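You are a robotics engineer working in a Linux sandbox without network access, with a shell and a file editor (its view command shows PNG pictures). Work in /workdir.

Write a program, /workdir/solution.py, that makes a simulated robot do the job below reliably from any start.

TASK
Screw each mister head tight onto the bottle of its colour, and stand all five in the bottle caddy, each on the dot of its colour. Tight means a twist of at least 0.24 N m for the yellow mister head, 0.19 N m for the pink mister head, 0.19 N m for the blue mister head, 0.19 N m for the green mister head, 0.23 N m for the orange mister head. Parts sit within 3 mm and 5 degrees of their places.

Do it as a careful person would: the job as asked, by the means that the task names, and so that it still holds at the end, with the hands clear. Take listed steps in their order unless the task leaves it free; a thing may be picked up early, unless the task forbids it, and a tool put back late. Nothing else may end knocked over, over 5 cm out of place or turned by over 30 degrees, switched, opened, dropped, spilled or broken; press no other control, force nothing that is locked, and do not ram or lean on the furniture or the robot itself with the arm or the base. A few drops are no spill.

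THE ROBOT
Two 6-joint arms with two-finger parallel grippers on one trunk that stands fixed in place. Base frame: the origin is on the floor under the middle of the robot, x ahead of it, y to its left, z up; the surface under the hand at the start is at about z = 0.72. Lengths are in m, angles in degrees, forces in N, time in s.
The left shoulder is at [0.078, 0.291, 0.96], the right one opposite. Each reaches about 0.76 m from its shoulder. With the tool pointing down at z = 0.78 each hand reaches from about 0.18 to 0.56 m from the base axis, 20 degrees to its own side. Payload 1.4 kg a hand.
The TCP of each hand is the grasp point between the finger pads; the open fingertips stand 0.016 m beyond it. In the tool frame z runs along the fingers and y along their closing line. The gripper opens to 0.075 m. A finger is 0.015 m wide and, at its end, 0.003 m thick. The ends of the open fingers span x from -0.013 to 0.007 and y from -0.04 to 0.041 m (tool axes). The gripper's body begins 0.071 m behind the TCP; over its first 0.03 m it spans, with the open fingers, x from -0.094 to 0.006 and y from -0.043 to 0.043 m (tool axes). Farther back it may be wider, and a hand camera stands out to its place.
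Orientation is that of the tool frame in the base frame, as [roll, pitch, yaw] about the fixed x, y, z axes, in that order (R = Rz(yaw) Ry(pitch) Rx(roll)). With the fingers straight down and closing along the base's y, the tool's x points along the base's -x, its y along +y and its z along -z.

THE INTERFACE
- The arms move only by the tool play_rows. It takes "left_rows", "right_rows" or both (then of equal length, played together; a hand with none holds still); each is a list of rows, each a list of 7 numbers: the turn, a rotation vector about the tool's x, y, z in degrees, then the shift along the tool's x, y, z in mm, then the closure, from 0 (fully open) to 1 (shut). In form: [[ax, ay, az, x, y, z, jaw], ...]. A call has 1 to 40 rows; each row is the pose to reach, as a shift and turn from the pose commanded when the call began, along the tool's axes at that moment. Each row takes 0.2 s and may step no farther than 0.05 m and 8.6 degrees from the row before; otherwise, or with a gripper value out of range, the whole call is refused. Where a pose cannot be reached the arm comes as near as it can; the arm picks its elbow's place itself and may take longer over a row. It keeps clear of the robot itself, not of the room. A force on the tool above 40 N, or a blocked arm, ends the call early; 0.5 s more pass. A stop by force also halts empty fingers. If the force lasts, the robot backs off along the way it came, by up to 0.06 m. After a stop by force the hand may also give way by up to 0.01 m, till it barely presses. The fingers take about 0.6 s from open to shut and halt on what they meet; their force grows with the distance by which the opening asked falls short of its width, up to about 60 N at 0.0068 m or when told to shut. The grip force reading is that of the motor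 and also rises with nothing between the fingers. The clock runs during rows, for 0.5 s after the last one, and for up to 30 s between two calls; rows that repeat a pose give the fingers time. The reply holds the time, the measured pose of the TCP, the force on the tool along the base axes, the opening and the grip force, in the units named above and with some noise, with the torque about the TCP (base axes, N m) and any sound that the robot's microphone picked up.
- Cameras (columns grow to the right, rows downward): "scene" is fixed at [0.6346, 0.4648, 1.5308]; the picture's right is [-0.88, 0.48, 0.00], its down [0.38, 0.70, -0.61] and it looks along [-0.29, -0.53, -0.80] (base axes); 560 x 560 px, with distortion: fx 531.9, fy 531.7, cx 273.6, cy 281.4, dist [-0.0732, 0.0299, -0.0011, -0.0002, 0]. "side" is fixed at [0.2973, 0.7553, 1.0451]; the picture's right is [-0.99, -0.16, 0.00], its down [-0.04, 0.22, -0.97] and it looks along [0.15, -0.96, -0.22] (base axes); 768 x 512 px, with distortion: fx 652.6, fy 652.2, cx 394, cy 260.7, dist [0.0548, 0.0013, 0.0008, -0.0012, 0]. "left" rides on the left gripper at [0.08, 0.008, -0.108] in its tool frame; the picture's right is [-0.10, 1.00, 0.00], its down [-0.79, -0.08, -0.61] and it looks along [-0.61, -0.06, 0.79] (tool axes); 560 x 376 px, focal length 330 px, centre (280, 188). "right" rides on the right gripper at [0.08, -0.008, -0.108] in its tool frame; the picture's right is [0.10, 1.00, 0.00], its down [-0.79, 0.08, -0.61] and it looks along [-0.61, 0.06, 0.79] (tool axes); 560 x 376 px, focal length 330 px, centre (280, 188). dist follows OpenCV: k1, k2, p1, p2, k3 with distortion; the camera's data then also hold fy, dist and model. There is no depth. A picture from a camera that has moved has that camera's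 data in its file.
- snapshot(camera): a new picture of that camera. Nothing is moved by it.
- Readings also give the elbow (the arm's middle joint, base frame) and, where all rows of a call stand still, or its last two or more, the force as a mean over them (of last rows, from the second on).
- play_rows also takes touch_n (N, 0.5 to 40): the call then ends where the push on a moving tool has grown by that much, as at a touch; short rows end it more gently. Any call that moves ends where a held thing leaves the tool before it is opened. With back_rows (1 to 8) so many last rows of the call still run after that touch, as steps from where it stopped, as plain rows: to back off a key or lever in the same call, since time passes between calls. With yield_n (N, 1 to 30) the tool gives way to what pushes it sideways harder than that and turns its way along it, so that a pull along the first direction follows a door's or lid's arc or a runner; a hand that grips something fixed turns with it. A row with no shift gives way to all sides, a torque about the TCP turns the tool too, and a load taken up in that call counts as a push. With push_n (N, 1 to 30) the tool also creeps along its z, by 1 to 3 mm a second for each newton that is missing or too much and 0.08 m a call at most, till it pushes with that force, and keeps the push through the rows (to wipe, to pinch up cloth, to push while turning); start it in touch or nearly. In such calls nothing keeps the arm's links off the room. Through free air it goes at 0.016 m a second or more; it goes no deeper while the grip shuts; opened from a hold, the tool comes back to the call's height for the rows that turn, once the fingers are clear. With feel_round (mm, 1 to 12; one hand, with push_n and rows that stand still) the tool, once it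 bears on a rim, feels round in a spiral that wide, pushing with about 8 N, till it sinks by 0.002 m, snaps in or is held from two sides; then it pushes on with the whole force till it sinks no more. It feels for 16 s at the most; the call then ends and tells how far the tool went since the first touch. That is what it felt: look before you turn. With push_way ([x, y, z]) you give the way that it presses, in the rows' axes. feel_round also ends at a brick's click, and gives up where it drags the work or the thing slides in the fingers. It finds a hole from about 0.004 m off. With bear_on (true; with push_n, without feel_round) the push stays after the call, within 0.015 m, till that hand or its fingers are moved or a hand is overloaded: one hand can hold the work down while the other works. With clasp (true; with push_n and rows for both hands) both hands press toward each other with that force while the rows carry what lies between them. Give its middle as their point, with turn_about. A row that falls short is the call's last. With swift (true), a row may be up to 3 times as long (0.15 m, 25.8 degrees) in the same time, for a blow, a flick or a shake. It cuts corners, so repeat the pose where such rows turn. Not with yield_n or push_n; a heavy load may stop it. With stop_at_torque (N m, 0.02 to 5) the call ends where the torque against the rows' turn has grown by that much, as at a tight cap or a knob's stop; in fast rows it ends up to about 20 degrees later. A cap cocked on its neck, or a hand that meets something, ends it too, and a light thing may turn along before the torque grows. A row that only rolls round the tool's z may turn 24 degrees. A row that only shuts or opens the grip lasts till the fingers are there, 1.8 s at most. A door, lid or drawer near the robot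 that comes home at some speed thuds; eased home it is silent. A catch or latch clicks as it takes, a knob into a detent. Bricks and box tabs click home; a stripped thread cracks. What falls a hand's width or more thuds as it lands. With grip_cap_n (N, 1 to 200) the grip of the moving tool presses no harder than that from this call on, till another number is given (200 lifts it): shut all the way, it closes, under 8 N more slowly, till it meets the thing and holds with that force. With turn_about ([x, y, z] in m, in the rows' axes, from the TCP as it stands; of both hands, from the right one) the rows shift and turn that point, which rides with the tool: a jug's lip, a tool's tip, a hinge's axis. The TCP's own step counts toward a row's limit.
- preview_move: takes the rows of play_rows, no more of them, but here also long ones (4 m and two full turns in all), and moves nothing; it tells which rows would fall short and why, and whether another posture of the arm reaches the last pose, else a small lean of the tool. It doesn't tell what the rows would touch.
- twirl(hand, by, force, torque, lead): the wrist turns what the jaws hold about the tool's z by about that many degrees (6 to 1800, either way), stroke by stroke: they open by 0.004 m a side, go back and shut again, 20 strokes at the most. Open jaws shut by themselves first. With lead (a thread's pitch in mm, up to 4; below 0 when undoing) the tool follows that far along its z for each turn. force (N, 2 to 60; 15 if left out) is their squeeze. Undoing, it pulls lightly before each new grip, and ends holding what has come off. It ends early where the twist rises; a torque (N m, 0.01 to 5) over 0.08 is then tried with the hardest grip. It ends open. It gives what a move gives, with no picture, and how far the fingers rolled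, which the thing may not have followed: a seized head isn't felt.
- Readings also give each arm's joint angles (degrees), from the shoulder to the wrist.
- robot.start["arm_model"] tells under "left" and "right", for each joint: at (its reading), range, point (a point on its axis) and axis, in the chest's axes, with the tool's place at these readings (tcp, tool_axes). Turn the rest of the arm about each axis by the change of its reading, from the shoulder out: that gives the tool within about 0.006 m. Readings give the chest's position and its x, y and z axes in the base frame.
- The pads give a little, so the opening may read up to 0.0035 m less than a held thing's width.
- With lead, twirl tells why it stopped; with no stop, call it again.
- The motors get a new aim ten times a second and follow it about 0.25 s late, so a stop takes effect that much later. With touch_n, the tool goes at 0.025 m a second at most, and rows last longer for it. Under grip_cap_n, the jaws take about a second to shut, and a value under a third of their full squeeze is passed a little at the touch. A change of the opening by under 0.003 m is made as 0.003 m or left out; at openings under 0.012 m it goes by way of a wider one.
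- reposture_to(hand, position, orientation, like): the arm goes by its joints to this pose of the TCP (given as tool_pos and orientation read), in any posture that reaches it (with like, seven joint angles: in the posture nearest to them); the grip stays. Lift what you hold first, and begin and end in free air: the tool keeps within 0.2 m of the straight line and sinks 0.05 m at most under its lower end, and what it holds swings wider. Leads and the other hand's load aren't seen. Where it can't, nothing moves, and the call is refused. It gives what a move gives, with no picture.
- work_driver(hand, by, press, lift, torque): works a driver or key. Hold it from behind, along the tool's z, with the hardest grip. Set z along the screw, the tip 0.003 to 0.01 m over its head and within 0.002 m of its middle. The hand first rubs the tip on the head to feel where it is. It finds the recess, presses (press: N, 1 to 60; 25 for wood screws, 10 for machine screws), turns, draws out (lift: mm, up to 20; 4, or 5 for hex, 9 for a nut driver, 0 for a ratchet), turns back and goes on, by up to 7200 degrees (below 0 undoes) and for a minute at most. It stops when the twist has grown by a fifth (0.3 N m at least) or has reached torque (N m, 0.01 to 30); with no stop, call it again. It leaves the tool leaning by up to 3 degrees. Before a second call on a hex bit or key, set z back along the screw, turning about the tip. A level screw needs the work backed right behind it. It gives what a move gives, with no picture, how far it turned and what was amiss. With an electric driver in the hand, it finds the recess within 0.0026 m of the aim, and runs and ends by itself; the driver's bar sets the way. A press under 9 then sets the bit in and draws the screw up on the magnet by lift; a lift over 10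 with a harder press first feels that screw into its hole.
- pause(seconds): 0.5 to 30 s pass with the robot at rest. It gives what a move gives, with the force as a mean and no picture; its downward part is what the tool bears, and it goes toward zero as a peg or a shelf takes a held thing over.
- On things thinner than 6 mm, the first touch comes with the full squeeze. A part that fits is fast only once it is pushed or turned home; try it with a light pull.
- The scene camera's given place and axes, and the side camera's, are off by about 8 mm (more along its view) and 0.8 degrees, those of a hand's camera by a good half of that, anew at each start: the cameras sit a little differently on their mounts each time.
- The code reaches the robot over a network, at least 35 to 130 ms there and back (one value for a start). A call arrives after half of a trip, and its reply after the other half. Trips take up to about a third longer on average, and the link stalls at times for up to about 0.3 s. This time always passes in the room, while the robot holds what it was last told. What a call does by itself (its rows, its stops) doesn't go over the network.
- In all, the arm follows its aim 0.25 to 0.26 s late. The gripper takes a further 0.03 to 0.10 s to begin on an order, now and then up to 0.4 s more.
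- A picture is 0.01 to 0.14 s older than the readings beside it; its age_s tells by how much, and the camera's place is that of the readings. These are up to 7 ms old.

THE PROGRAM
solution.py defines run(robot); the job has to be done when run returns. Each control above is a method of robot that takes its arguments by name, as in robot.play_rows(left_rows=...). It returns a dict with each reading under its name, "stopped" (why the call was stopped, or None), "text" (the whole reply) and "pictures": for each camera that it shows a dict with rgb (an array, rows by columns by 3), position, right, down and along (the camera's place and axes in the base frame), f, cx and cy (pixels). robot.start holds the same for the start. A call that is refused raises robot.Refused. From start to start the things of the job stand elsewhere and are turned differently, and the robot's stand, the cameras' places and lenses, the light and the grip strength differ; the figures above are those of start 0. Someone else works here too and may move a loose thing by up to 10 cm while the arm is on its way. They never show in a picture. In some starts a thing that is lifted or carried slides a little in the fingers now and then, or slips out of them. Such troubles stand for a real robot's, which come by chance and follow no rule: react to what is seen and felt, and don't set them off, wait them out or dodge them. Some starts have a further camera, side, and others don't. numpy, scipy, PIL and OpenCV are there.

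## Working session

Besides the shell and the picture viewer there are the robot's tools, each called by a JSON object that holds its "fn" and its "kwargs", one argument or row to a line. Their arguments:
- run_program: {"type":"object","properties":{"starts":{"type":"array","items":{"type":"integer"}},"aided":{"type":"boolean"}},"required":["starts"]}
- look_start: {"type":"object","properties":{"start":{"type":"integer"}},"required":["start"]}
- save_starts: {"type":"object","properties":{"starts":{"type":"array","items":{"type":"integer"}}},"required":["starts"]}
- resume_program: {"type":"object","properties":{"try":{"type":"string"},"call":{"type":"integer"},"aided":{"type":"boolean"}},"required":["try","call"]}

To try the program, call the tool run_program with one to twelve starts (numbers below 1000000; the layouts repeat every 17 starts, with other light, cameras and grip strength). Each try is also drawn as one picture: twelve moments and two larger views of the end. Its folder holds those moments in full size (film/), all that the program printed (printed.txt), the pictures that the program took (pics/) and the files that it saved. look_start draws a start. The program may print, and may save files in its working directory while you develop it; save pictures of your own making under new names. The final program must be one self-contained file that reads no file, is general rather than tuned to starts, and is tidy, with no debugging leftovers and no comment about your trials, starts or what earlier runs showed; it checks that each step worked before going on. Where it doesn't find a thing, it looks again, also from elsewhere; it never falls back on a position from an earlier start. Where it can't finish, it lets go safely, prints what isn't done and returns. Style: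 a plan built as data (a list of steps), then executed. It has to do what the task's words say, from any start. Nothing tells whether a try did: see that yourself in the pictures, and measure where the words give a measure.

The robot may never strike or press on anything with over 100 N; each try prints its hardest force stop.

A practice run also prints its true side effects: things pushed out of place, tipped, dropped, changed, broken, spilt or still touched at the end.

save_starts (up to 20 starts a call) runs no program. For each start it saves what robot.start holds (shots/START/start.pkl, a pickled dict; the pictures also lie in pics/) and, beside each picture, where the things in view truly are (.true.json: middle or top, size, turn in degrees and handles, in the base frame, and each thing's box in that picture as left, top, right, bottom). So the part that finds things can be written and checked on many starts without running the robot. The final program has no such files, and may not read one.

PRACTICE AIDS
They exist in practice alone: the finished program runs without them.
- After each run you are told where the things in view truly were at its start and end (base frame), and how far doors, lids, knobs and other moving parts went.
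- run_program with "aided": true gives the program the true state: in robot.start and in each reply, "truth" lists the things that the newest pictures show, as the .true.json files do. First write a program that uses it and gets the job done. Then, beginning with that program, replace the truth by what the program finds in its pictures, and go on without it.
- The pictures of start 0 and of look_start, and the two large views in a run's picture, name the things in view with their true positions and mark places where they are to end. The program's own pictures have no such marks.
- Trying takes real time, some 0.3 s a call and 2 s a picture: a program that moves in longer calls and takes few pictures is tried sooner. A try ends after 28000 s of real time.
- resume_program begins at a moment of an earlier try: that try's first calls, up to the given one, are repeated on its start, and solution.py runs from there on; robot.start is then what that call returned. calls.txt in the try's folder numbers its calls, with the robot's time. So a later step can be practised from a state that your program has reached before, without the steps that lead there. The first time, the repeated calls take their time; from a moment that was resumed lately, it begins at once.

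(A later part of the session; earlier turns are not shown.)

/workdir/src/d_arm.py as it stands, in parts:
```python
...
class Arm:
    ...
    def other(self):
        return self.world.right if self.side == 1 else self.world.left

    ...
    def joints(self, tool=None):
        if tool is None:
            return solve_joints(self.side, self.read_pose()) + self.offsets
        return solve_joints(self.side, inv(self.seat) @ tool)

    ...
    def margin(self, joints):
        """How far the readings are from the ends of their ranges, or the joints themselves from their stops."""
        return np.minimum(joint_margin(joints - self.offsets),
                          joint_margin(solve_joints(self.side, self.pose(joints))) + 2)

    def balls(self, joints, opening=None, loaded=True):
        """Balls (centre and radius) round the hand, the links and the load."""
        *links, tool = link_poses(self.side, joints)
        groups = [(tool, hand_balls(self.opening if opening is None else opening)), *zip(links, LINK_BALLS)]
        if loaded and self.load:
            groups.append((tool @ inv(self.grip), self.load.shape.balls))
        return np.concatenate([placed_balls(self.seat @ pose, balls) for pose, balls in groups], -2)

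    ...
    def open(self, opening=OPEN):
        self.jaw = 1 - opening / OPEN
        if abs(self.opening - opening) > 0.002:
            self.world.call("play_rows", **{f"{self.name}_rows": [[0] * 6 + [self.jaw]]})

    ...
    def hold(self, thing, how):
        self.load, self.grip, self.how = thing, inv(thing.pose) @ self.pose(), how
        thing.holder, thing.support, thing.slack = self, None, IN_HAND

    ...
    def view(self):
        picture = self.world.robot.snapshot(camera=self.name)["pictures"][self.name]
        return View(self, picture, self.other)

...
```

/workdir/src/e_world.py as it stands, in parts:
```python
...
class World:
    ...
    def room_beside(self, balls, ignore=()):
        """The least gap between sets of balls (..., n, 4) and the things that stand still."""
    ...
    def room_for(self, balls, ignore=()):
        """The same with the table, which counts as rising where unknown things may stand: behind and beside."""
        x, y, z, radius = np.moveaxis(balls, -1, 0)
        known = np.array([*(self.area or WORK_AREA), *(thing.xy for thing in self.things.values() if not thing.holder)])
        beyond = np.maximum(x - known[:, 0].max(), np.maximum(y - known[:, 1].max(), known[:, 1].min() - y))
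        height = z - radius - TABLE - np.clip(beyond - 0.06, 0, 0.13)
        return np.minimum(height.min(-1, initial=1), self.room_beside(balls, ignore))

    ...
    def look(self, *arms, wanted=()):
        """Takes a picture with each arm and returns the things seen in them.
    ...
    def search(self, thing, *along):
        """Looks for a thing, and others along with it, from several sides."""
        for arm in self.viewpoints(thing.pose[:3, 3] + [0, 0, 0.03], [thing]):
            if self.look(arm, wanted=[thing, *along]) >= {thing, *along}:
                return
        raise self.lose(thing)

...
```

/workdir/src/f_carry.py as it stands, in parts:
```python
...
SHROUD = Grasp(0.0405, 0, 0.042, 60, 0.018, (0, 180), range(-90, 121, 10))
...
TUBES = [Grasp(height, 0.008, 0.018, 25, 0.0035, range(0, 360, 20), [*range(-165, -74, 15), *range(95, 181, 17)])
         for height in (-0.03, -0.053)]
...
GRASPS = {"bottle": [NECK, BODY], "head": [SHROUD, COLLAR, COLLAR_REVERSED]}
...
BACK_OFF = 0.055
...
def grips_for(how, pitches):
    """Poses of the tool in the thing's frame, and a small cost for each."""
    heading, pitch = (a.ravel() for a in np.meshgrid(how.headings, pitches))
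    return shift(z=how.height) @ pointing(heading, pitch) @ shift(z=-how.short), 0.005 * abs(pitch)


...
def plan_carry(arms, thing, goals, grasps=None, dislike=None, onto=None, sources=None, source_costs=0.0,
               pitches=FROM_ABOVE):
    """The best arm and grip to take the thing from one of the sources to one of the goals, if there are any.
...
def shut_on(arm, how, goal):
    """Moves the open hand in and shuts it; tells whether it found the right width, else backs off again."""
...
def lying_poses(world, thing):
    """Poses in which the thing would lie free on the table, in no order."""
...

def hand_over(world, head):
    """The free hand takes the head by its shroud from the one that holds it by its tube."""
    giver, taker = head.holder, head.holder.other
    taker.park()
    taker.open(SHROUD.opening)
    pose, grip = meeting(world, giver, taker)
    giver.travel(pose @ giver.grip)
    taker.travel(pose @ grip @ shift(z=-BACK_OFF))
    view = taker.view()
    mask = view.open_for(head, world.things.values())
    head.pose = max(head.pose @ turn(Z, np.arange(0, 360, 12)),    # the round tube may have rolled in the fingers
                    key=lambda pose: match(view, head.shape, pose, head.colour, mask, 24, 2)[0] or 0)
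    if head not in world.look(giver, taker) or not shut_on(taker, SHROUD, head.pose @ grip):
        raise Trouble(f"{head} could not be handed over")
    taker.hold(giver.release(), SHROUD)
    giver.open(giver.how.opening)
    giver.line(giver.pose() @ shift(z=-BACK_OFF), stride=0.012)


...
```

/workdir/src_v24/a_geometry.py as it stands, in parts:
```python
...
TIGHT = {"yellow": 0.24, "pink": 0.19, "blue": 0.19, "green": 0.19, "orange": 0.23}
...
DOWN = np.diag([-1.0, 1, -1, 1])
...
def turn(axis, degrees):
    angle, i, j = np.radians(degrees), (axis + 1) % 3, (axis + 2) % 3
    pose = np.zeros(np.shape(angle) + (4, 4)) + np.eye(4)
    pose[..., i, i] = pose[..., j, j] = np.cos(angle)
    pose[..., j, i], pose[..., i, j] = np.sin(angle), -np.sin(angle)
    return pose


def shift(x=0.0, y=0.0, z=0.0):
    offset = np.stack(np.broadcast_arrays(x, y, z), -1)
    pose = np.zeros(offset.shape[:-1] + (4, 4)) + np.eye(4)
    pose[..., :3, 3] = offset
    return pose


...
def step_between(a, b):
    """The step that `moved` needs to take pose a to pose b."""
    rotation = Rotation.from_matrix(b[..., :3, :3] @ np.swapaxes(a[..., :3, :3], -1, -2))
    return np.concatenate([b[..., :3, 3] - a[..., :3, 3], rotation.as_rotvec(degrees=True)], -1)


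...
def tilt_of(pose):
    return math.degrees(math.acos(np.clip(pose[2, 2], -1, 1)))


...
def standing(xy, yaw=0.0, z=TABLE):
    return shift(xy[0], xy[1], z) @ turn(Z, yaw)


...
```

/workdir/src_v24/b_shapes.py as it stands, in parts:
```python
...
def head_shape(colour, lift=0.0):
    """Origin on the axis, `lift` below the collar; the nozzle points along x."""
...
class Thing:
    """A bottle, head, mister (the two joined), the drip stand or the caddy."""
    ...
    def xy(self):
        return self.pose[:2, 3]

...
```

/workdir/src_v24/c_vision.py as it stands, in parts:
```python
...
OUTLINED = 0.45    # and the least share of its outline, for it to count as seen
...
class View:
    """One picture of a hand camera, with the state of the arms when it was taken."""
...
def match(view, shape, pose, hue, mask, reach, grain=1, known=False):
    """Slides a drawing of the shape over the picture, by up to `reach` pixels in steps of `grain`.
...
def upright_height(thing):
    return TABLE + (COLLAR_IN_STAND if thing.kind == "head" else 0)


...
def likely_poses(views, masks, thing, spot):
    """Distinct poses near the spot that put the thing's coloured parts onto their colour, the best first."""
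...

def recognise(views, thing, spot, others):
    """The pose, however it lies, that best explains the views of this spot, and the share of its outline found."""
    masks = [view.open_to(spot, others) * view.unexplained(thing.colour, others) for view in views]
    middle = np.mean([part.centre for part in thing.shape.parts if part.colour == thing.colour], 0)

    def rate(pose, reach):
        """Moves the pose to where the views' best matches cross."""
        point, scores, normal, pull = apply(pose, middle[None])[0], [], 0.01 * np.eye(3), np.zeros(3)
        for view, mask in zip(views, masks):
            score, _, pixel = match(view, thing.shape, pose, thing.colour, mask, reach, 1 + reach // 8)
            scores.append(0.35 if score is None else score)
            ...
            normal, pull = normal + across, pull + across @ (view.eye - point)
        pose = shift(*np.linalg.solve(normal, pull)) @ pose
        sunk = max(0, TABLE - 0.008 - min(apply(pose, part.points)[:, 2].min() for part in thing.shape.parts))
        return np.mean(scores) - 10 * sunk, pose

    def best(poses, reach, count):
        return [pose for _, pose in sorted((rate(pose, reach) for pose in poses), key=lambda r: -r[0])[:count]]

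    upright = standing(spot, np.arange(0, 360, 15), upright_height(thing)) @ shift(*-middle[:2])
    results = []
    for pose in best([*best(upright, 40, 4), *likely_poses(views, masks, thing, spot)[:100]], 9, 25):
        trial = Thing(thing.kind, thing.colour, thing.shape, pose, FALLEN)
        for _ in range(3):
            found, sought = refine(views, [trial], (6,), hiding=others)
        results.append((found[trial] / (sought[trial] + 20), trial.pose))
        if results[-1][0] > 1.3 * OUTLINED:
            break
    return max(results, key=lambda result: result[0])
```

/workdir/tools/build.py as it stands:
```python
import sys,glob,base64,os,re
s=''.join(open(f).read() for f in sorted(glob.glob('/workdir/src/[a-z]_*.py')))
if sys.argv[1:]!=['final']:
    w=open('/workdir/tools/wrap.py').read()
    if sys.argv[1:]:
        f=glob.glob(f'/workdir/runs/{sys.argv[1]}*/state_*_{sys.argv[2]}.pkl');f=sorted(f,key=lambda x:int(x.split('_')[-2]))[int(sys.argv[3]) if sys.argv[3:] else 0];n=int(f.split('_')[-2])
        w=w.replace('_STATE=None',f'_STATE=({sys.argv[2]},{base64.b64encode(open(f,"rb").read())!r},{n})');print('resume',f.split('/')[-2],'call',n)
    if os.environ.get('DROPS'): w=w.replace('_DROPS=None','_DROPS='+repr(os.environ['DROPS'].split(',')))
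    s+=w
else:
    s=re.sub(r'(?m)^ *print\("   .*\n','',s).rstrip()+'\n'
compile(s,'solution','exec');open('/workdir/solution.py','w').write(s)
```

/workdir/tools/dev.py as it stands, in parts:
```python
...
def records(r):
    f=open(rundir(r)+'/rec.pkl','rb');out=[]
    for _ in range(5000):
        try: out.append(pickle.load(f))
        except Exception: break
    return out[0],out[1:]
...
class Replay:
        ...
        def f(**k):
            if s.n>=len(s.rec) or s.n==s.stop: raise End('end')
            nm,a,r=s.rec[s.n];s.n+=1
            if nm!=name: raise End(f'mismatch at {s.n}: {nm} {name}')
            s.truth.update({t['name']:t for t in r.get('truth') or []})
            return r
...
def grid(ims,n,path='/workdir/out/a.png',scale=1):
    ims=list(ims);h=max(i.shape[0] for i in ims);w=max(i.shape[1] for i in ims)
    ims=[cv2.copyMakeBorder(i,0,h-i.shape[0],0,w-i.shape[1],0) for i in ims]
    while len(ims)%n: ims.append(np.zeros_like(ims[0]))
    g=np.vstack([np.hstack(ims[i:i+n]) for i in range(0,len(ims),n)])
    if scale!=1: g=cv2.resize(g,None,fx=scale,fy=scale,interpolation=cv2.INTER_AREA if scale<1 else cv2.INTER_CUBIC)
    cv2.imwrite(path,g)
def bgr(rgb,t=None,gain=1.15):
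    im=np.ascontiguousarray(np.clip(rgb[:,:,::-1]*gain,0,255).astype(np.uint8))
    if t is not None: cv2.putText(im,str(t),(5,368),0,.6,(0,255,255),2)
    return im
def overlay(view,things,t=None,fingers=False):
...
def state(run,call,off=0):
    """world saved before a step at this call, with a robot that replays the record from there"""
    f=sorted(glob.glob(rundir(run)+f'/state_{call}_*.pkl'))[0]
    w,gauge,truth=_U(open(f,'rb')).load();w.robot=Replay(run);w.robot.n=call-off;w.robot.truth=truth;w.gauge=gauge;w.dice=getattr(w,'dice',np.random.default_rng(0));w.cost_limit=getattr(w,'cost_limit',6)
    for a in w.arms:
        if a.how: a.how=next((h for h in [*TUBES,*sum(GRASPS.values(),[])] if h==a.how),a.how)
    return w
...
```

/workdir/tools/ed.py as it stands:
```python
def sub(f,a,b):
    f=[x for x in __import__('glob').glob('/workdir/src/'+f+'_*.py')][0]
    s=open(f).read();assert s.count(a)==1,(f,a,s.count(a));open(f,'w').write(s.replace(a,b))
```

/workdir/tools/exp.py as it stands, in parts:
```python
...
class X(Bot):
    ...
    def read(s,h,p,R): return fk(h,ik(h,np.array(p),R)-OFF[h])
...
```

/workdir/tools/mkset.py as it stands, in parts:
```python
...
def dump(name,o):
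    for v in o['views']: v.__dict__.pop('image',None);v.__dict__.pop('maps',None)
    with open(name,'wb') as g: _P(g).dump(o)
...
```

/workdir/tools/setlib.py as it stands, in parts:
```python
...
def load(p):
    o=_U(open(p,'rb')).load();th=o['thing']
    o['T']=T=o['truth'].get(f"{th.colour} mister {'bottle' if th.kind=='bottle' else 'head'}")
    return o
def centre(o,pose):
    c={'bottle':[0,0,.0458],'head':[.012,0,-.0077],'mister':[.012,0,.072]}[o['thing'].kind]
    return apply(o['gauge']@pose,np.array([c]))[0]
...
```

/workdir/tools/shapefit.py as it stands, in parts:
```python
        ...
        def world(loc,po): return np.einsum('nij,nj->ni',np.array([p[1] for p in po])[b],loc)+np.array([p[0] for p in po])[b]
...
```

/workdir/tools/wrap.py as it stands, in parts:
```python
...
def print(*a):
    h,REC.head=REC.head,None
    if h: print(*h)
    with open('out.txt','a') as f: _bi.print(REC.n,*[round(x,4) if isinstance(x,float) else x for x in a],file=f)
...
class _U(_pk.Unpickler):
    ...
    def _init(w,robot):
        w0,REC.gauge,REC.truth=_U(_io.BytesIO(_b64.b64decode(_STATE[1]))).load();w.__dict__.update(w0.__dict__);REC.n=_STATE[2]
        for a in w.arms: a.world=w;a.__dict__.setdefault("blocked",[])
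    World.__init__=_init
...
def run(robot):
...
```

```bash
cd /workdir; cp out/final_v24.py solution.py; timeout 60 python tools/drops.py 027 all | cut -c1-620
```

```text
===== 904 927 calls 927 real 1394 cpu 216
  ye 55:DROP3 r0.71/98 T.487,.075,.738,26,99 l[-53/10 c0.5] OK
  pi 226:DROP9 T.327,-.027,.771,71,90 263:bottle_is_not_where_it_was r0.00/72 r0.14/93 r0.00/100 r0.75/70 T.296,-.005,.759,-168,70 r0.80/90 T.327,-.027,.771,71,90 r[40/28 c0.8] r[40/40 c0.3] 426:head_is_not_where_it_was r0.79/0 T.263,-.091,.795,-152,0 OK
  gr 676:DROP9 r0.83/172 T.263,-.148,.778,-172,172 l[-53/56 c0.6] OK
===== 907 855 calls 855 real 1304 cpu 192
  ye 54:DROP4 r0.67/174 T.495,-.089,.79,12,174 r[-53/32 c3.5] OK
  pi 255:DROP0 r0.67/4 T.353,-.13,.794,88,4 OK
  bl 409:head_is_not_where_it_was r0.76/7 T.516,-.121,.806,61,8 OK
  gr 582:DROP7 r0.67/111 T.338,-.143,.752,-46,111 r[04/25 c0.7] r[-30/25 c0.4] 671:head_could_not_be_handed_o r*[-30/16 c0.0] 677:head_could_not_be_handed_o r*[-30/6 c0.0] 683:head_could_not_be_handed_o r*[-30/16 c0.0] 689:head_could_not_be_handed_o r[-30/24 c0.4] 820:head_could_not_be_handed_o r*[-30/25 c0.0] 827:head_could_not_be_handed_o r*[-30/22 c0.0] 833:head_could_not_be_handed_o r*[-30/4 c0.0] 839:head_could_not_be_handed_o r*[-30/26 c0.0] 845:head_could_not_be_handed_o
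===== 910 754 calls 754 real 1129 cpu 145
  pi 170:DROP0 T.163,.272,.022,165,103 207:bottle_is_not_where_it_was T.158,.302,.029,10,103 249:bottle_was_not_found T.158,.302,.029,10,103 291:bottle_was_not_found
  bl 317:DROP5 r0.60/81 T.536,-.152,.734,-80,81 r[04/34 c0.7] r[-53/26 c0.4] OK
  or 595:DROP7 r0.57/80 T.327,-.059,.733,-164,79 l[-30/35 c1.4] OK
===== 911 759 calls 759 real 1266 cpu 237
  ye 57:DROP10 r0.72/117 T.382,-.125,.755,19,117 103:no_way_to_carry_head_was_f r[-53/31 c0.6] OK
  bl 228:DROP4 r0.76/82 T.489,-.321,.747,97,81 r[-30/7 c0.8] OK
  or 485:DROP4 r0.26/101 r0.28/178 r0.33/170 r0.21/103 T.378,-.056,.773,-49,114 558:head_was_not_found r0.15/106 r0.09/45 r0.26/175 r0.17/150 T.378,-.056,.773,-49,114 631:head_was_not_found
===== 912 682 calls 682 real 1173 cpu 193
  pi 161:DROP2 r0.64/81 T.35,-.367,.746,102,81 OK
  bl 336:DROP4 r0.67/172 T.491,-.071,.778,-6,172 l[-53/53 c0.6] OK
  gr 496:DROP5 r0.67/82 T.244,-.113,.734,-115,81 542:no_way_to_carry_head_was_f 676:no_way_to_carry_head_was_f 677:no_way_to_carry_head_was_f 678:no_way_to_carry_head_was_f
===== 913 731 calls 731 real 1196 cpu 176
  ye 53:DROP7 r0.79/93 T.265,-.131,.739,135,93 152:head_could_not_be_grasped l[04/34 c1.2] l[-53/25 c0.4] OK
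  gr 474:DROP10 r0.00/0 T.189,.086,.064,16,99 521:head_was_not_found r0.00/0 r0.22/74 T.189,.086,.064,15,99 575:head_was_not_found
  or 597:DROP8 r0.65/172 T.313,-.03,.778,-100,172 l[-53/52 c0.6] OK
===== 914 779 calls 779 real 1254 cpu 195
  ye 55:DROP3 r0.66/137 T.615,-.13,.781,3,138 r[-53/51 c2.5] OK
  bl 328:head_is_not_where_it_was r0.55/99 T.492,-.327,.738,-101,99 r[-53/9 c0.5] 390:DROP7 r0.69/93 T.631,-.25,.739,-93,93 r[04/44 c0.9] l[-53/27 c0.4] OK
  gr 558:DROP9 r0.00/40 r0.00/54 T.105,-.051,.198,-109,172 626:head_was_not_found T.105,-.051,.198,-109,172 669:head_was_not_found
===== 915 893 calls 893 real 1428 cpu 231
  pi 155:DROP2 r0.77/107 T.363,.071,.774,54,107 r[-53/33 c0.4] 228:bottle_has_been_moved OK
  bl 309:left_arm_was_stopped:_stop r0.84/86 T.255,.162,.749,-54,87 377:DROP7 r0.34/17 r0.21/170 r0.57/172 T.407,-.144,.79,-28,172 r[-53/37 c5.3] OK
  or 645:DROP8 r0.73/99 T.23,-.065,.738,-66,99 r[-53/10 c0.7] 723:head_could_not_be_handed_o r*[-53/78 c0.0] 729:head_could_not_be_handed_o r*[-53/93 c0.0] 735:head_could_not_be_handed_o r*[-53/98 c0.0] 741:head_could_not_be_handed_o 744:STOP  the force on the tool 768:head_is_not_where_it_was r0.75/172 T.264,-.065,.778,-32,172 l[-53/39 c0.7] OK
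```

```bash
cd /workdir; for x in "907 655 690" "915 300 312" "915 712 730"; do set -- $x; awk -v a=$2 -v b=$3 '$1>=a && $1<=b' runs/027_start$1/out.txt | cut -c1-170 | grep -v -e watch -e '##' | head -9; echo; done; grep -h "hand_over" runs/02[367]*/out.txt | awk '{print ($5=="UNSEEN")}' | sort | uniq -c; python - <<'E'
exec(open('/workdir/tools/dev.py').read())
def pics(run,a,b):
    st,R=records(run)
    return [bgr(r['pictures'][k['camera']]['rgb'],f"{run[-3:]} {n+1}") for n,(nm,k,r) in enumerate(R) if nm=='snapshot' and a<=n+1<=b]
grid(pics('027_start907',665,671)[-2:]+pics('027_start907',672,677)[-1:]+pics('027_start915',717,723)[-2:]+pics('027_start915',724,729)[-1:],3,scale=.8)
E
```

```text
655    grasp r gr-h UNSEEN
658    search r gr-h d[1.1 0.9 -0.4] tilt 96.6 e[5.6 0. 3.8] T84
661    grasp r gr-h UNSEEN
665    carry right  h -0.030 pitch 25 twist 0 cost 0.43 w 0.0031 goal [ 0.586 -0.207] heading 0
671    hand_over rl gr-h* UNSEEN
671 seat head: the green head could not be handed over
671    carry right held h -0.030 pitch 16 twist 0 cost 0.00 w 0.0031 goal [ 0.369 -0.08 ] heading -40
677    hand_over rl gr-h* UNSEEN
677 seat head: the green head could not be handed over

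300    stand_in_caddy rl -c d[0.3 0.5 -0. ] e[-0.2 1.2 -0. ] | pi-m d[0.1 0.5 0. ] tilt 0.0 e[-1.1 0.9 -0.2] e[-1.7 0.9 -1. ] T0
300    vec 0.14 0.33 1.08 0.63
300    off dot 0.0004
305    grasp l bl-b d[-1.1 1.6 -0. ] tilt 0.0 e[-1.4 1. -0.2] T0
309    stopped: stopped in row 5 (left hand): the held thing left the tool; the commanded pose is now the measured one
309 bring bottle: the left arm was stopped: stopped in row 5 (left hand): the held thing left the tool; the commanded pose is now the measured one
309    carry left held h 0.080 pitch 0 twist 0 cost 0.00 w 0.0187 goal [ 0.253 -0.   ] heading 30
310 bring bottle: the blue bottle slipped out of the left hand

714    grasp r or-h d[-1.6 0.9 -0.1] tilt 98.5 e[-2. -3.2 1.5] T99
717    carry right  h -0.053 pitch 10 twist 0 cost 0.69 w 0.0031 goal [ 0.237 -0.075] heading 26
723    hand_over rl or-h* UNSEEN
723 seat head: the orange head could not be handed over
723    carry right held h -0.053 pitch 78 twist 0 cost 0.00 w 0.003 goal [ 0.335 -0.009] heading 126
729    hand_over rl or-h* UNSEEN
729 seat head: the orange head could not be handed over
729    carry right held h -0.053 pitch 93 twist 0 cost 0.00 w 0.003 goal [ 0.407 -0.009] heading 126

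     59 0
     21 1
```

View /workdir/out/a.png

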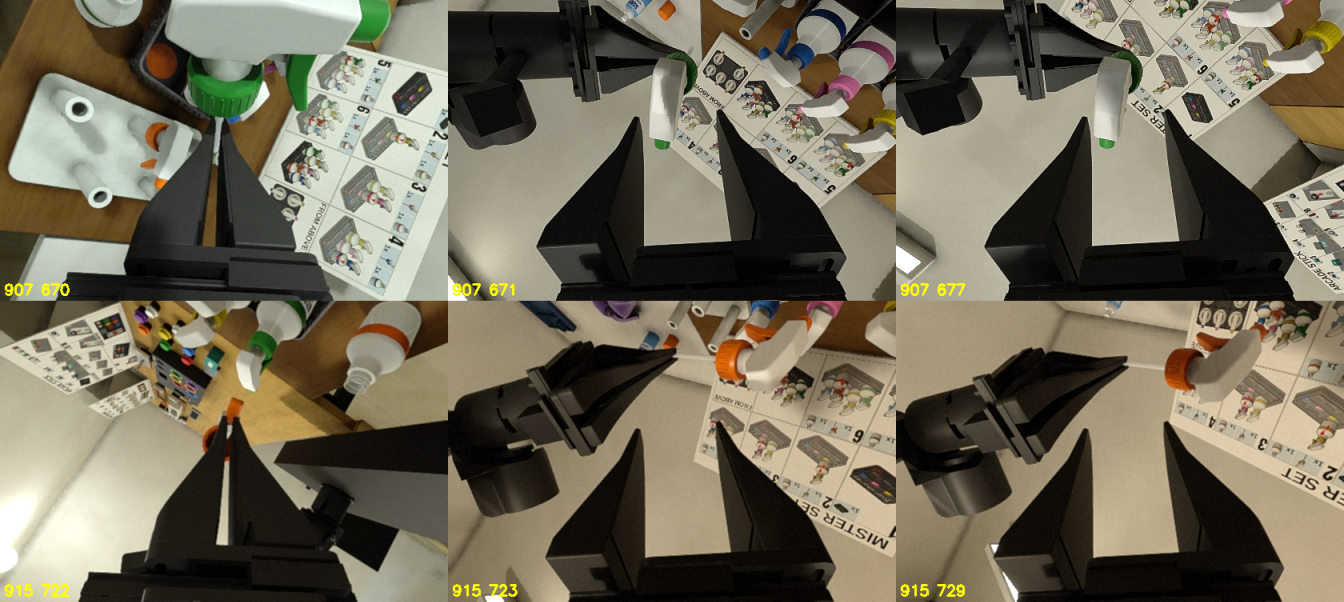

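```bash
cd /workdir; cat tools/setlib.py | cut -c1-260; cat > tools/hset.py <<'E'
# hset.py : collect the hand-over views of aided runs
import warnings;warnings.simplefilter('ignore')
exec(open('/workdir/tools/dev.py').read())
import re,os
os.makedirs('/workdir/out/hset',exist_ok=True)
for d in sorted(glob.glob('/workdir/runs/02[367]*')):
    run=d.split('/')[-1];L=open(d+'/out.txt').read().split('\n');S=sorted({int(f.split('_')[-2]) for f in glob.glob(d+'/state_*')})
    for i,l in enumerate(L):
        m=re.match(r'(\d+) +hand_over (\w)(\w) (\w\w)-h\* (\S+)',l)
        if not m: continue
        n=int(m[1]);s=max(x for x in S if x<n);w=state(run,s);rec=w.robot.rec
        h=float(re.search(r' h (\S+)',[x for x in L[:i] if ' carry ' in x][-1])[1])
        colour=[c for c in TIGHT if c[:2]==m[4]][0]
        w.reply=[r for nm,k,r in rec[:n] if nm!='snapshot'][-1]
        giver=w.left if m[2]=='l' else w.right;taker=giver.other
        for a in w.arms: a.load=None
        V=[View(a,rec[k][2]['pictures'][a.name],a.other) for a,k in((giver,n-2),(taker,n-1))]
        T=[t for k in(n-2,n-1) for t in rec[k][2].get('truth') or [] if t['name']==f'{colour} mister head']
        pose=taker.pose()@shift(z=BACK_OFF)@inv(grips_for(SHROUD,[0])[0][0])
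        pose=shift(*(giver.pose()@shift(z=.008))[:3,3]-(pose@shift(z=h))[:3,3])@pose
        others=[t for t in w.things.values() if t.key!=('head',colour)]
        for t in others: t.holder=None
        w.robot=None;w.reply={k:v for k,v in w.reply.items() if k!='pictures'};w.scan_offsets=None
        with open(f'/workdir/out/hset/{run[:3]}_{run[-3:]}_{n}.pkl','wb') as f: _PP(f).dump(dict(views=V,T=T[-1] if T else None,pose=pose,h=h,colour=colour,others=others,gauge=w.gauge,ok=m[5]!='UNSEEN',tool=giver.pose()))
E
grep -n "_PP\|class _U" -A3 tools/dev.py | head -20; ls tools
```

```text
exec(open('/workdir/tools/dev.py').read())
import warnings;warnings.simplefilter("ignore")
def load(p):
    o=_U(open(p,'rb')).load();th=o['thing']
    o['T']=T=o['truth'].get(f"{th.colour} mister {'bottle' if th.kind=='bottle' else 'head'}")
    return o
def centre(o,pose):
    c={'bottle':[0,0,.0458],'head':[.012,0,-.0077],'mister':[.012,0,.072]}[o['thing'].kind]
    return apply(o['gauge']@pose,np.array([c]))[0]
def verdict(o,pose):
    T=o['T'];return bool(T) and norm(centre(o,pose)-T['centre'])<.008 and abs(tilt_of(pose)-T['tilt'])<8
52:class _U(pickle.Unpickler):
53-    def persistent_load(s,p): return None if p=='REC' else globals()[p]
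54-def state(run,call,off=0):
55-    """world saved before a step at this call, with a robot that replays the record from there"""
air.py
body.py
build.py
cad1.py
calls.py
design.py
dev.py
dog.py
drops.py
ed.py
exp.py
exp1.py
exp2.py
exp3.py
exp4.py
exp5.py
fake.py
fake2.py
fake3.py
feas.py
feas2.py
feas3.py
feas4.py
fitmodel.py
gain.py
grips.py
grips2.py
hset.py
kin0.py
lib.py
mk.sh
mkset.py
mont.py
ortho.py
pba.py
pic.py
pics.py
rec1.py
see.py
setlib.py
setlist.py
setshow.py
sfm.py
shapefit.py
stuck.py
sum.py
sv.py
t1.py
t2.py
t3.py
t4.py
t5.py
t6.py
t7.py
t8.py
t9.py
vec.py
viz.py
wrap.py
zs.py
```

```bash
cd /workdir; sed -i '4a class _PP(pickle.Pickler):\n    def persistent_id(s,o):\n        if isinstance(o,type) and o.__name__ in("World","Arm","Thing","Part","Shape","View","Grasp"): return o.__name__' tools/hset.py; timeout 560 python tools/hset.py 2>&1 | tail -5; ls out/hset | wc -l; du -sh out/hset
```

```text
79
113M	out/hset
```

```bash
cd /workdir; cat > tools/exp6.py <<'E'
exec(open('/workdir/tools/setlib.py').read())
from multiprocessing import Pool
def one(p):
    o=_U(open(p,'rb')).load();th=o['thing']=Thing('head',o['colour'],head_shape(o['colour']),o['pose']);T=o['T'];t=time.time()
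    s,q=eval(sys.argv[1])
    e=norm(centre(o,q)-T['centre'])*1000 if T else -1
    a=np.degrees(np.arccos(q[:3,2]@o['pose'][:3,2]))
    return p.split('/')[-1][1:-4],o['ok'],s,e,T and tilt_of(q)-T['tilt'] or 0,a,time.time()-t
R=Pool(2).map(one,sorted(glob.glob('/workdir/out/hset/*')),1)
good=lambda r:0<=r[3]<9 and abs(r[4])<8
for ok in(True,False):
    print('was seen' if ok else 'was unseen','right:',*sorted(f'{r[2]:.2f}' for r in R if r[1]==ok and good(r)))
    print('   wrong:',*[f'{r[0]}:{r[2]:.2f}/e{r[3]:.0f}/t{r[4]:.0f}' for r in R if r[1]==ok and not good(r)])
print('pivot',*sorted(round(r[5]) for r in R if good(r)));print('time',np.mean([r[6] for r in R]))
E
timeout 570 python tools/exp6.py "recognise(o['views'],th,o['pose'][:3,3],o['others'])"
```

```text
was seen right: 0.16 0.27 0.40 0.40 0.44 0.46 0.46 0.47 0.50 0.51 0.52 0.52 0.53 0.53 0.56 0.57 0.60 0.61 0.61 0.61 0.61 0.62 0.62 0.66 0.67 0.68 0.69 0.70 0.70 0.73
   wrong: 23_701_408:0.16/e44/t-42 23_701_657:0.27/e19/t-45 23_701_746:0.31/e35/t38 23_703_119:0.21/e78/t38 23_704_306:0.12/e25/t39 23_706_597:0.00/e175/t-33 23_707_117:0.26/e27/t49 23_708_684:0.00/e17/t-36 23_710_524:0.00/e17/t90 23_711_535:0.33/e29/t-19 23_712_186:0.28/e34/t43 26_901_342:0.07/e51/t-25 26_901_816:0.22/e23/t27 26_902_488:0.22/e32/t48 26_903_647:0.25/e17/t4 26_904_152:0.22/e75/t56 26_905_401:0.62/e28/t19 26_906_510:0.44/e23/t0 26_907_716:0.00/e11/t6 26_908_462:0.62/e24/t36 26_909_121:0.36/e13/t0 26_910_611:0.00/e32/t-31 27_907_116:0.00/e82/t13 27_912_403:0.19/e30/t-17 27_913_660:0.28/e30/t-23 27_914_121:0.32/e25/t10 27_914_471:0.56/e30/t44 27_915_217:0.28/e13/t22
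was unseen right: 0.37 0.41 0.50 0.52 0.57 0.57 0.59
   wrong: 26_904_547:0.00/e187/t-79 26_909_504:0.22/e81/t23 27_907_671:0.21/e11/t89 27_907_677:0.26/e34/t56 27_907_683:0.23/e23/t105 27_907_820:0.15/e12/t24 27_907_827:0.32/e30/t97 27_907_833:0.21/e26/t46 27_907_839:0.35/e29/t97 27_907_845:0.25/e34/t55 27_915_723:0.25/e54/t6 27_915_729:0.24/e27/t-46 27_915_735:0.25/e47/t5 27_915_741:0.24/e25/t-2
pivot 1 1 1 1 1 1 1 1 1 1 1 1 1 1 1 2 2 2 2 2 2 2 2 2 3 3 3 3 4 8 9 11 11 12 20 20 21
time 7.025986858561069
```

```bash
cd /workdir; python - <<'E'
exec(open('/workdir/tools/ed.py').read())
sub('c','''def recognise(views, thing, spot, others):
    """The pose, however it lies, that best explains the views of this spot, and the share of its outline found."""
''','''def recognise(views, thing, spot, others, guesses=None):
    """The pose that best explains the views of this spot, after the share of its outline that is found.

    Without guesses at it, the thing may lie in any way.
    """
''')
sub('c','''    upright = standing(spot, np.arange(0, 360, 15), upright_height(thing)) @ shift(*-middle[:2])
    results = []
    for pose in best([*best(upright, 40, 4), *likely_poses(views, masks, thing, spot)[:100]], 9, 25):
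''','''    if guesses is None:
        upright = standing(spot, np.arange(0, 360, 15), upright_height(thing)) @ shift(*-middle[:2])
        guesses = [*best(upright, 40, 4), *likely_poses(views, masks, thing, spot)[:100]]
    results = []
    for pose in best(guesses, 9, 25):
''')
E
cat >> tools/setlib.py <<'E'
def swings(o,ps=6,rs=15):
    pinch=o['tool']@shift(z=.008)
    return (pinch@turn(Y,np.arange(-60,61,ps))[:,None]@inv(pinch)@o['pose']@turn(Z,np.arange(0,360,rs))).reshape(-1,4,4)
E
timeout 570 python tools/exp6.py "recognise(o['views'],th,o['pose'][:3,3],[],swings(o))"
```

```text
was seen right: 0.43 0.44 0.45 0.45 0.46 0.46 0.47 0.49 0.50 0.50 0.50 0.51 0.51 0.52 0.52 0.52 0.52 0.52 0.53 0.55 0.56 0.56 0.56 0.56 0.57 0.57 0.58 0.58 0.59 0.59 0.60 0.60 0.60 0.60 0.60 0.61 0.62 0.62 0.62 0.63 0.63 0.63 0.66 0.67 0.67 0.68 0.68 0.68 0.68 0.69 0.69 0.70 0.71 0.71 0.75
   wrong: 23_703_119:0.54/e17/t-1 23_712_186:0.53/e18/t1 26_908_462:0.69/e18/t-0
was unseen right: 0.38 0.40 0.44 0.48 0.50 0.53 0.55 0.55 0.57 0.58 0.58 0.59 0.59 0.59 0.59 0.60 0.61 0.61 0.62 0.64
   wrong: 26_904_547:0.28/e14/t12
pivot 0 0 0 1 1 1 1 1 1 1 1 1 1 1 1 1 1 1 1 1 1 1 1 1 1 1 1 1 1 1 1 2 2 2 2 2 2 2 2 2 2 2 2 2 2 2 2 3 3 3 3 3 3 3 4 8 9 10 10 11 11 11 12 12 12 13 13 14 20 20 21 41 44 44 44
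time 9.413212362724014
```

```bash
cd /workdir; cat > /tmp/s.py <<'E'
exec(open('/workdir/tools/setlib.py').read())
ims=[]
for n in ('023_703_119','026_908_462','026_904_547'):
    o=_U(open(f'/workdir/out/hset/{n}.pkl','rb')).load();th=o['thing']=Thing('head',o['colour'],head_shape(o['colour']),o['pose'])
    s,th.pose=recognise(o['views'],th,o['pose'][:3,3],[],swings(o));print(n,s,o['T']['centre'],centre(o,th.pose).round(3))
    ims+=[overlay(v,[th]) for v in o['views']]
grid(ims[::2]+ims[1::2],3,scale=.7)
E
timeout 200 python /tmp/s.py; timeout 370 python tools/exp6.py "recognise(o['views'],th,o['pose'][:3,3],[],swings(o,10,20))" | cut -c1-260
```

```text
023_703_119 0.5441176470588235 [0.354, 0.054, 0.997] [0.363 0.042 1.004]
026_908_462 0.6865671641791045 [0.416, 0.086, 0.949] [0.425 0.071 0.953]
026_904_547 0.28187919463087246 [0.353, 0.049, 0.979] [0.341 0.041 0.98 ]
was seen right: 0.43 0.44 0.45 0.45 0.45 0.47 0.48 0.50 0.50 0.51 0.51 0.51 0.52 0.52 0.52 0.53 0.53 0.53 0.56 0.56 0.56 0.57 0.57 0.58 0.58 0.59 0.59 0.59 0.60 0.60 0.60 0.60 0.60 0.61 0.62 0.62 0.62 0.63 0.63 0.63 0.66 0.66 0.67 0.67 0.68 0.68 0.68 0.68 0.69
   wrong: 23_710_115:0.56/e21/t0 23_712_186:0.53/e18/t1 26_904_553:0.25/e12/t11 26_908_462:0.69/e12/t-0
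was unseen right: 0.37 0.41 0.43 0.49 0.50 0.54 0.55 0.55 0.57 0.58 0.59 0.59 0.59 0.59 0.59 0.59 0.60 0.61 0.62 0.64
   wrong: 26_904_547:0.21/e20/t30
pivot 0 0 0 1 1 1 1 1 1 1 1 1 1 1 1 1 1 1 1 1 1 1 1 1 1 1 1 1 1 1 1 1 2 2 2 2 2 2 2 2 2 2 2 2 2 2 3 3 3 3 3 3 3 4 8 9 10 10 11 11 11 12 12 12 13 13 14 20 20 21 41 43 44 44
time 4.784871605378163
```

View /workdir/out/a.png

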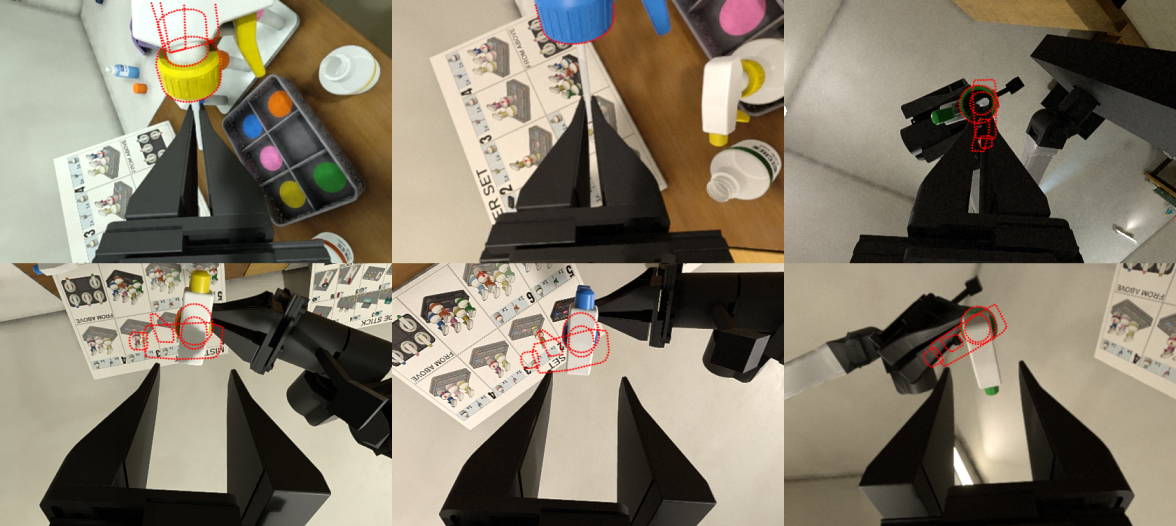

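```bash
cd /workdir; python - <<'E'
exec(open('/workdir/tools/ed.py').read())
sub('f','''def hand_over(world, head):''','''def find_in_fingers(arm):
    """Finds how the head has swung and rolled on the tube by which it is held."""
    head, pinch = arm.load, arm.pose() @ shift(z=arm.how.short)
    swung = pinch @ turn(Y, np.arange(-60, 61, 10)) @ inv(pinch) @ head.pose
    guesses = (swung[:, None] @ turn(Z, np.arange(0, 360, 20))).reshape(-1, 4, 4)
    share, pose = recognise([arm.view(), arm.other.view()], head, head.pose[:3, 3], [], guesses)
    print("   in fingers", share, step_between(head.pose, pose)[3:])
    if share > 0.8 * OUTLINED:
        head.pose = pose
        arm.hold(head, arm.how)


def hand_over(world, head):''')
sub('f','''    if head not in world.look(giver, taker) or not shut_on(taker, SHROUD, head.pose @ grip):
''','''    if head not in world.look(giver, taker) or not shut_on(taker, SHROUD, head.pose @ grip):
        find_in_fingers(giver)
''')
E
cat > /tmp/n.py <<'E'
import warnings;warnings.simplefilter('ignore')
exec(open('/workdir/tools/dev.py').read())
for call in (542,676):
    w=state('027_start912',call);h=w.things['head','green']
    print(h.pose[:3,3].round(3),h.pose[:3,2].round(2),h.pose[:3,0].round(2),w.things['bottle','green'].xy.round(3),w.area)
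    for name,G in (('all',None),('tubes',TUBES)):
        c=plan_carry(w.arms,h,None,G);print(name,c.cost,c.arm.name,c.how.height)
    print('rests',len(lying_poses(w,h)))
    for arm in w.arms:
        for how in (*TUBES,*GRASPS['head']):
            g,_=grips_for(how,how.pitches);T=h.pose@g;j=arm.joints(T);m=arm.margin(j);ok=m>0
            if ok.any():
                b=arm.balls(j[ok],how.opening,loaded=False);r=w.room_for(b,[h]);k=r.argmax();print(arm.name,how.height,ok.sum(),'room',r.max().round(4),'beside',w.room_beside(b[k],[h]).round(4),'tilt',round(tilt_of(T[ok][k]@DOWN)),'margin',m[ok][k].round())
st,R=records('027_start912');grid([bgr(r['pictures'][k['camera']]['rgb']) for nm,k,r in R[533:542] if nm=='snapshot'][-2:],2,scale=.8)
E
timeout 200 python /tmp/n.py
```

```text
[ 0.236 -0.127  0.736] [ 0.89 -0.43  0.15] [0.43 0.9  0.01] [ 0.28 -0.  ] [array([ 0.24  , -0.2078]), array([0.5655, 0.2597])]
all 8.986166456743275 right 0.004
tubes 153.47159548220253 right -0.03
rests 324
left -0.03 30 room -0.0358 beside -0.0358 tilt 51 margin 52.0
left -0.053 35 room -0.0417 beside -0.0417 tilt 71 margin 17.0
left 0.0405 2 room -0.0399 beside -0.0399 tilt 88 margin 7.0
left 0.004 4 room -0.0628 beside -0.0628 tilt 38 margin 4.0
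left 0.004 7 room -0.0144 beside -0.0144 tilt 3 margin 38.0
right -0.03 57 room -0.0092 beside -0.0092 tilt 49 margin 12.0
right -0.053 57 room -0.0278 beside -0.0278 tilt 49 margin 13.0
right 0.0405 8 room -0.0633 beside -0.024 tilt 84 margin 5.0
right 0.004 22 room -0.0058 beside -0.0058 tilt 17 margin 0.0
right 0.004 9 room -0.0144 beside -0.0144 tilt 3 margin 36.0Traceback (most recent call last):
  File "/tmp/n.py", line 4, in <module>
    w=state('027_start912',call);h=w.things['head','green']
  File "<string>", line 56, in state
IndexError: list index out of range
```

View /workdir/out/a.png

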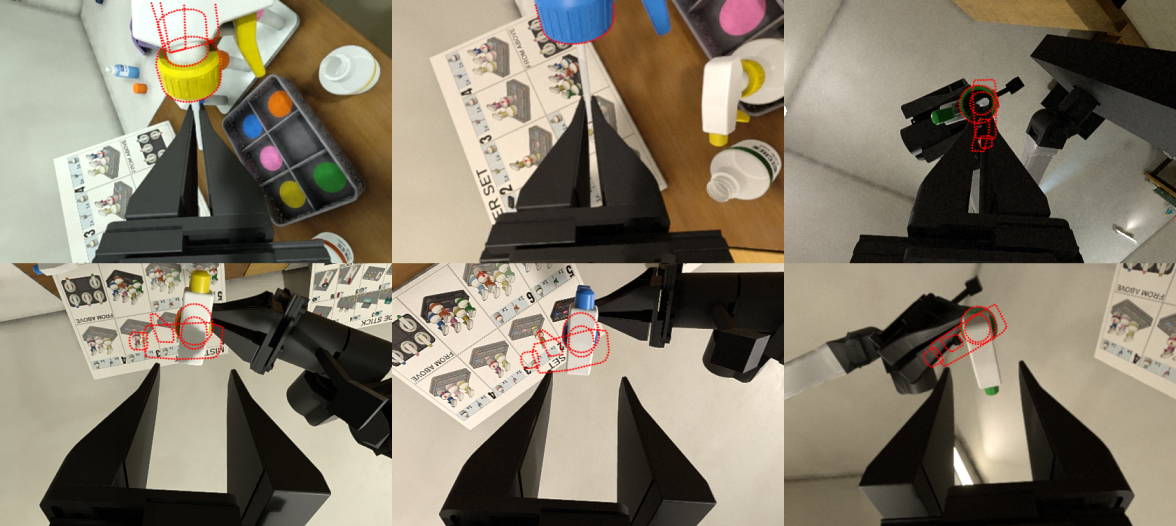

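```bash
cd /workdir; awk '$1>=660' runs/027_start912/out.txt | cut -c1-150 | uniq | tail -22; ls runs/027_start912/state_6*
```

```text
667    grasp r gr-h d[-0.4 -0.9 -0.7] tilt 82.1 e[-0.7 -2.7 0.5] T81
676 seat head: no way to carry the green head was found
677 ## 21 seat_head green t 1297.2
677 seat head: no way to carry the green head was found
678 ## 21 seat_head green t 1304.7
678 seat head: no way to carry the green head was found
678 ## 21 seat_head green t 1304.7
678 seat head: no way to carry the green head was found
678 ## 21 seat_head green t 1304.7
678 seat head: no way to carry the green head was found
680 ## 31 inspect None t 1304.7
680    watch left 1.06 -30 56 -50 0.25
681    inspect l -c d[0.1 0.2 -0. ] e[-0.8 0.9 -0. ] | ye-m d[0. 0.3 0. ] tilt 0.0 e[-0.4 0.7 -0.2] e[-0.1 -0.1 -1. ] T0 | pi-m d[0.1 0.3 -0. ] tilt 0
682 ## 32 clear_hands None t 1331.6
682 Not done: the green head is not screwed tight onto its bottle.
682 Not done: the green mister does not stand on its dot.
682 calls 682 real 1173 cpu 193
runs/027_start912/state_626_30.pkl
runs/027_start912/state_647_31.pkl
runs/027_start912/state_650_32.pkl
runs/027_start912/state_651_21.pkl
runs/027_start912/state_677_21.pkl
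runs/027_start912/state_678_21.pkl
runs/027_start912/state_678_31.pkl
runs/027_start912/state_681_32.pkl
```

```bash
cd /workdir; awk '$1>=651 && $1<=676' runs/027_start912/out.txt | cut -c1-130 | uniq | head; python - <<'E'
import warnings;warnings.simplefilter('ignore')
exec(open('/workdir/tools/dev.py').read())
st,R=records('027_start912');grid([bgr(r['pictures'][k['camera']]['rgb']) for nm,k,r in R[533:542] if nm=='snapshot'][-1:]+[bgr(r['pictures'][k['camera']]['rgb']) for nm,k,r in R[651:668] if nm=='snapshot'][-1:],2,scale=.8)
print([(n+1,r.get('right_gripper_width')) for n,(nm,k,r) in enumerate(R) if 651<n<678 and 'grip_cap_n' in k])
E
```

```text
655 ## 21 seat_head green t 1256.0
655    grasp r gr-h d[0.7 0.5 0.1] tilt 81.7 e[-0.3 -1.9 0.9] T81
667    grasp r gr-h d[-0.4 -0.9 -0.7] tilt 82.1 e[-0.7 -2.7 0.5] T81
676 seat head: no way to carry the green head was found
[(663, 0.0), (674, 0.0)]
```

View /workdir/out/a.png

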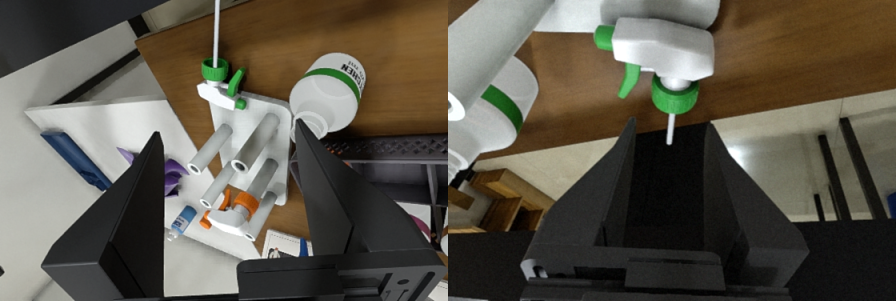

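```bash
cd /workdir; ls runs/027_start907/state_6[4-9]* runs/027_start915/state_7[0-3]*; python tools/build.py 027_start907 21 1; grep -c "Timer(3300" solution.py; timeout 100 python - <<'E'
import warnings;warnings.simplefilter('ignore')
exec(open('/workdir/tools/dev.py').read())
w=state('027_start907',671);w.robot.rec=w.robot.rec[669:671];w.robot.n=0;h=w.things['head','green'];find_in_fingers(h.holder)
E
```

```text
runs/027_start907/state_671_21.pkl
runs/027_start907/state_677_21.pkl
runs/027_start907/state_683_21.pkl
runs/027_start907/state_694_26.pkl
runs/027_start915/state_704_27.pkl
runs/027_start915/state_723_27.pkl
runs/027_start915/state_729_27.pkl
runs/027_start915/state_735_27.pkl
runs/027_start915/state_73_4.pkl
resume 027_start907 call 627
1
   in fingers 0.5907692307692308 [ 48.9496 -24.5681 -27.4767]
```

```bash
cd /workdir; sed -i 's/a.__dict__.setdefault("blocked",\[\])$/a.__dict__.setdefault("blocked",[]);a.how=next((h for h in [*TUBES,*sum(GRASPS.values(),[])] if h==a.how),a.how)/' tools/wrap.py; python tools/build.py 027_start907 21 2
```

```text
resume 027_start907 call 671
```

{"fn": "resume_program", "kwargs": {
  "try": "027_start907",
  "call": 671,
  "aided": true
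}}

```text
start 907: the program ran to its end; ended at 1681 s after 224 calls; force stops 0; side effects: none; picture: runs/028_start907/film.png
truly, at the start (base frame, m): bottle caddy middle [0.479, 0.045, 0.74], turned -94.0 degrees; yellow mister bottle middle [0.442, 0.233, 0.766], turned -87.0 degrees; pink mister bottle middle [0.657, 0.097, 0.766], turned -101.0 degrees; blue mister bottle middle [0.354, 0.24, 0.766], turned -89.0 degrees; green mister bottle middle [0.591, 0.269, 0.766], turned -92.0 degrees; orange mister bottle middle [0.515, 0.204, 0.766], turned -91.0 degrees; yellow mister head middle [0.484, -0.168, 0.794], turned -86.0 degrees; pink mister head middle [0.355, -0.13, 0.794], turned 94.0 degrees; blue mister head middle [0.523, -0.119, 0.794], turned 94.0 degrees; green mister head middle [0.4, -0.174, 0.794], turned -86.0 degrees; orange mister head middle [0.439, -0.124, 0.794], turned 94.0 degrees; drip stand middle [0.44, -0.148, 0.768], turned -86.0 degrees; battery cover middle [0.514, 0.498, 0.727], turned -90.0 degrees; battery pack middle [0.518, 0.407, 0.736], turned -90.0 degrees; blue arcade button middle [0.583, 0.445, 0.734], turned -90.0 degrees; red arcade button middle [0.583, 0.509, 0.734], turned -90.0 degrees
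truly, at the end (base frame, m): bottle caddy middle [0.479, 0.045, 0.74], turned -94.0 degrees; yellow mister bottle middle [0.518, 0.11, 0.77], turned -75.0 degrees; pink mister bottle middle [0.512, 0.042, 0.77], turned -177.0 degrees; blue mister bottle middle [0.507, -0.026, 0.77], turned -7.0 degrees; green mister bottle middle [0.45, 0.115, 0.77], turned 47.0 degrees; orange mister bottle middle [0.439, -0.02, 0.77], turned 40.0 degrees; yellow mister head middle [0.531, 0.107, 0.795], turned 165.0 degrees; pink mister head middle [0.523, 0.036, 0.795], turned 150.0 degrees; blue mister head middle [0.501, -0.037, 0.795], turned 61.0 degrees; green mister head middle [0.437, 0.115, 0.795], turned 0.0 degrees; orange mister head middle [0.433, -0.009, 0.795], turned -60.0 degrees; battery pack middle [0.518, 0.407, 0.736], turned -90.0 degrees; drip stand middle [0.441, -0.148, 0.768], turned -86.0 degrees; blue arcade button middle [0.583, 0.445, 0.734], turned -90.0 degrees; screen cloth middle [0.601, -0.467, 0.741], its own corners [[0.594, -0.351, 0.721], [0.583, -0.453, 0.721], [0.531, -0.604, 0.721], [0.648, -0.413, 0.747]], 26% lying open; white arcade button middle [0.613, 0.385, 0.734], turned -90.0 degrees
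```

```bash
cd /workdir; grep -E "hand_over|in fingers|seat head" runs/028*/out.txt | cut -c1-110; cp -r src src_v25; DROPS=head,head,bottle python tools/build.py; grep -c "Timer(3300" solution.py
```

```text
677    hand_over rl gr-h* UNSEEN
679    in fingers 0.5781 [ 58.098  -5.019 -17.839]
679 seat head: the green head could not be handed over
687    hand_over rl gr-h* d[-0.7 0.2 -0.5] tilt 59.5 e[-0. -1.4 -0.7] T59
1
```

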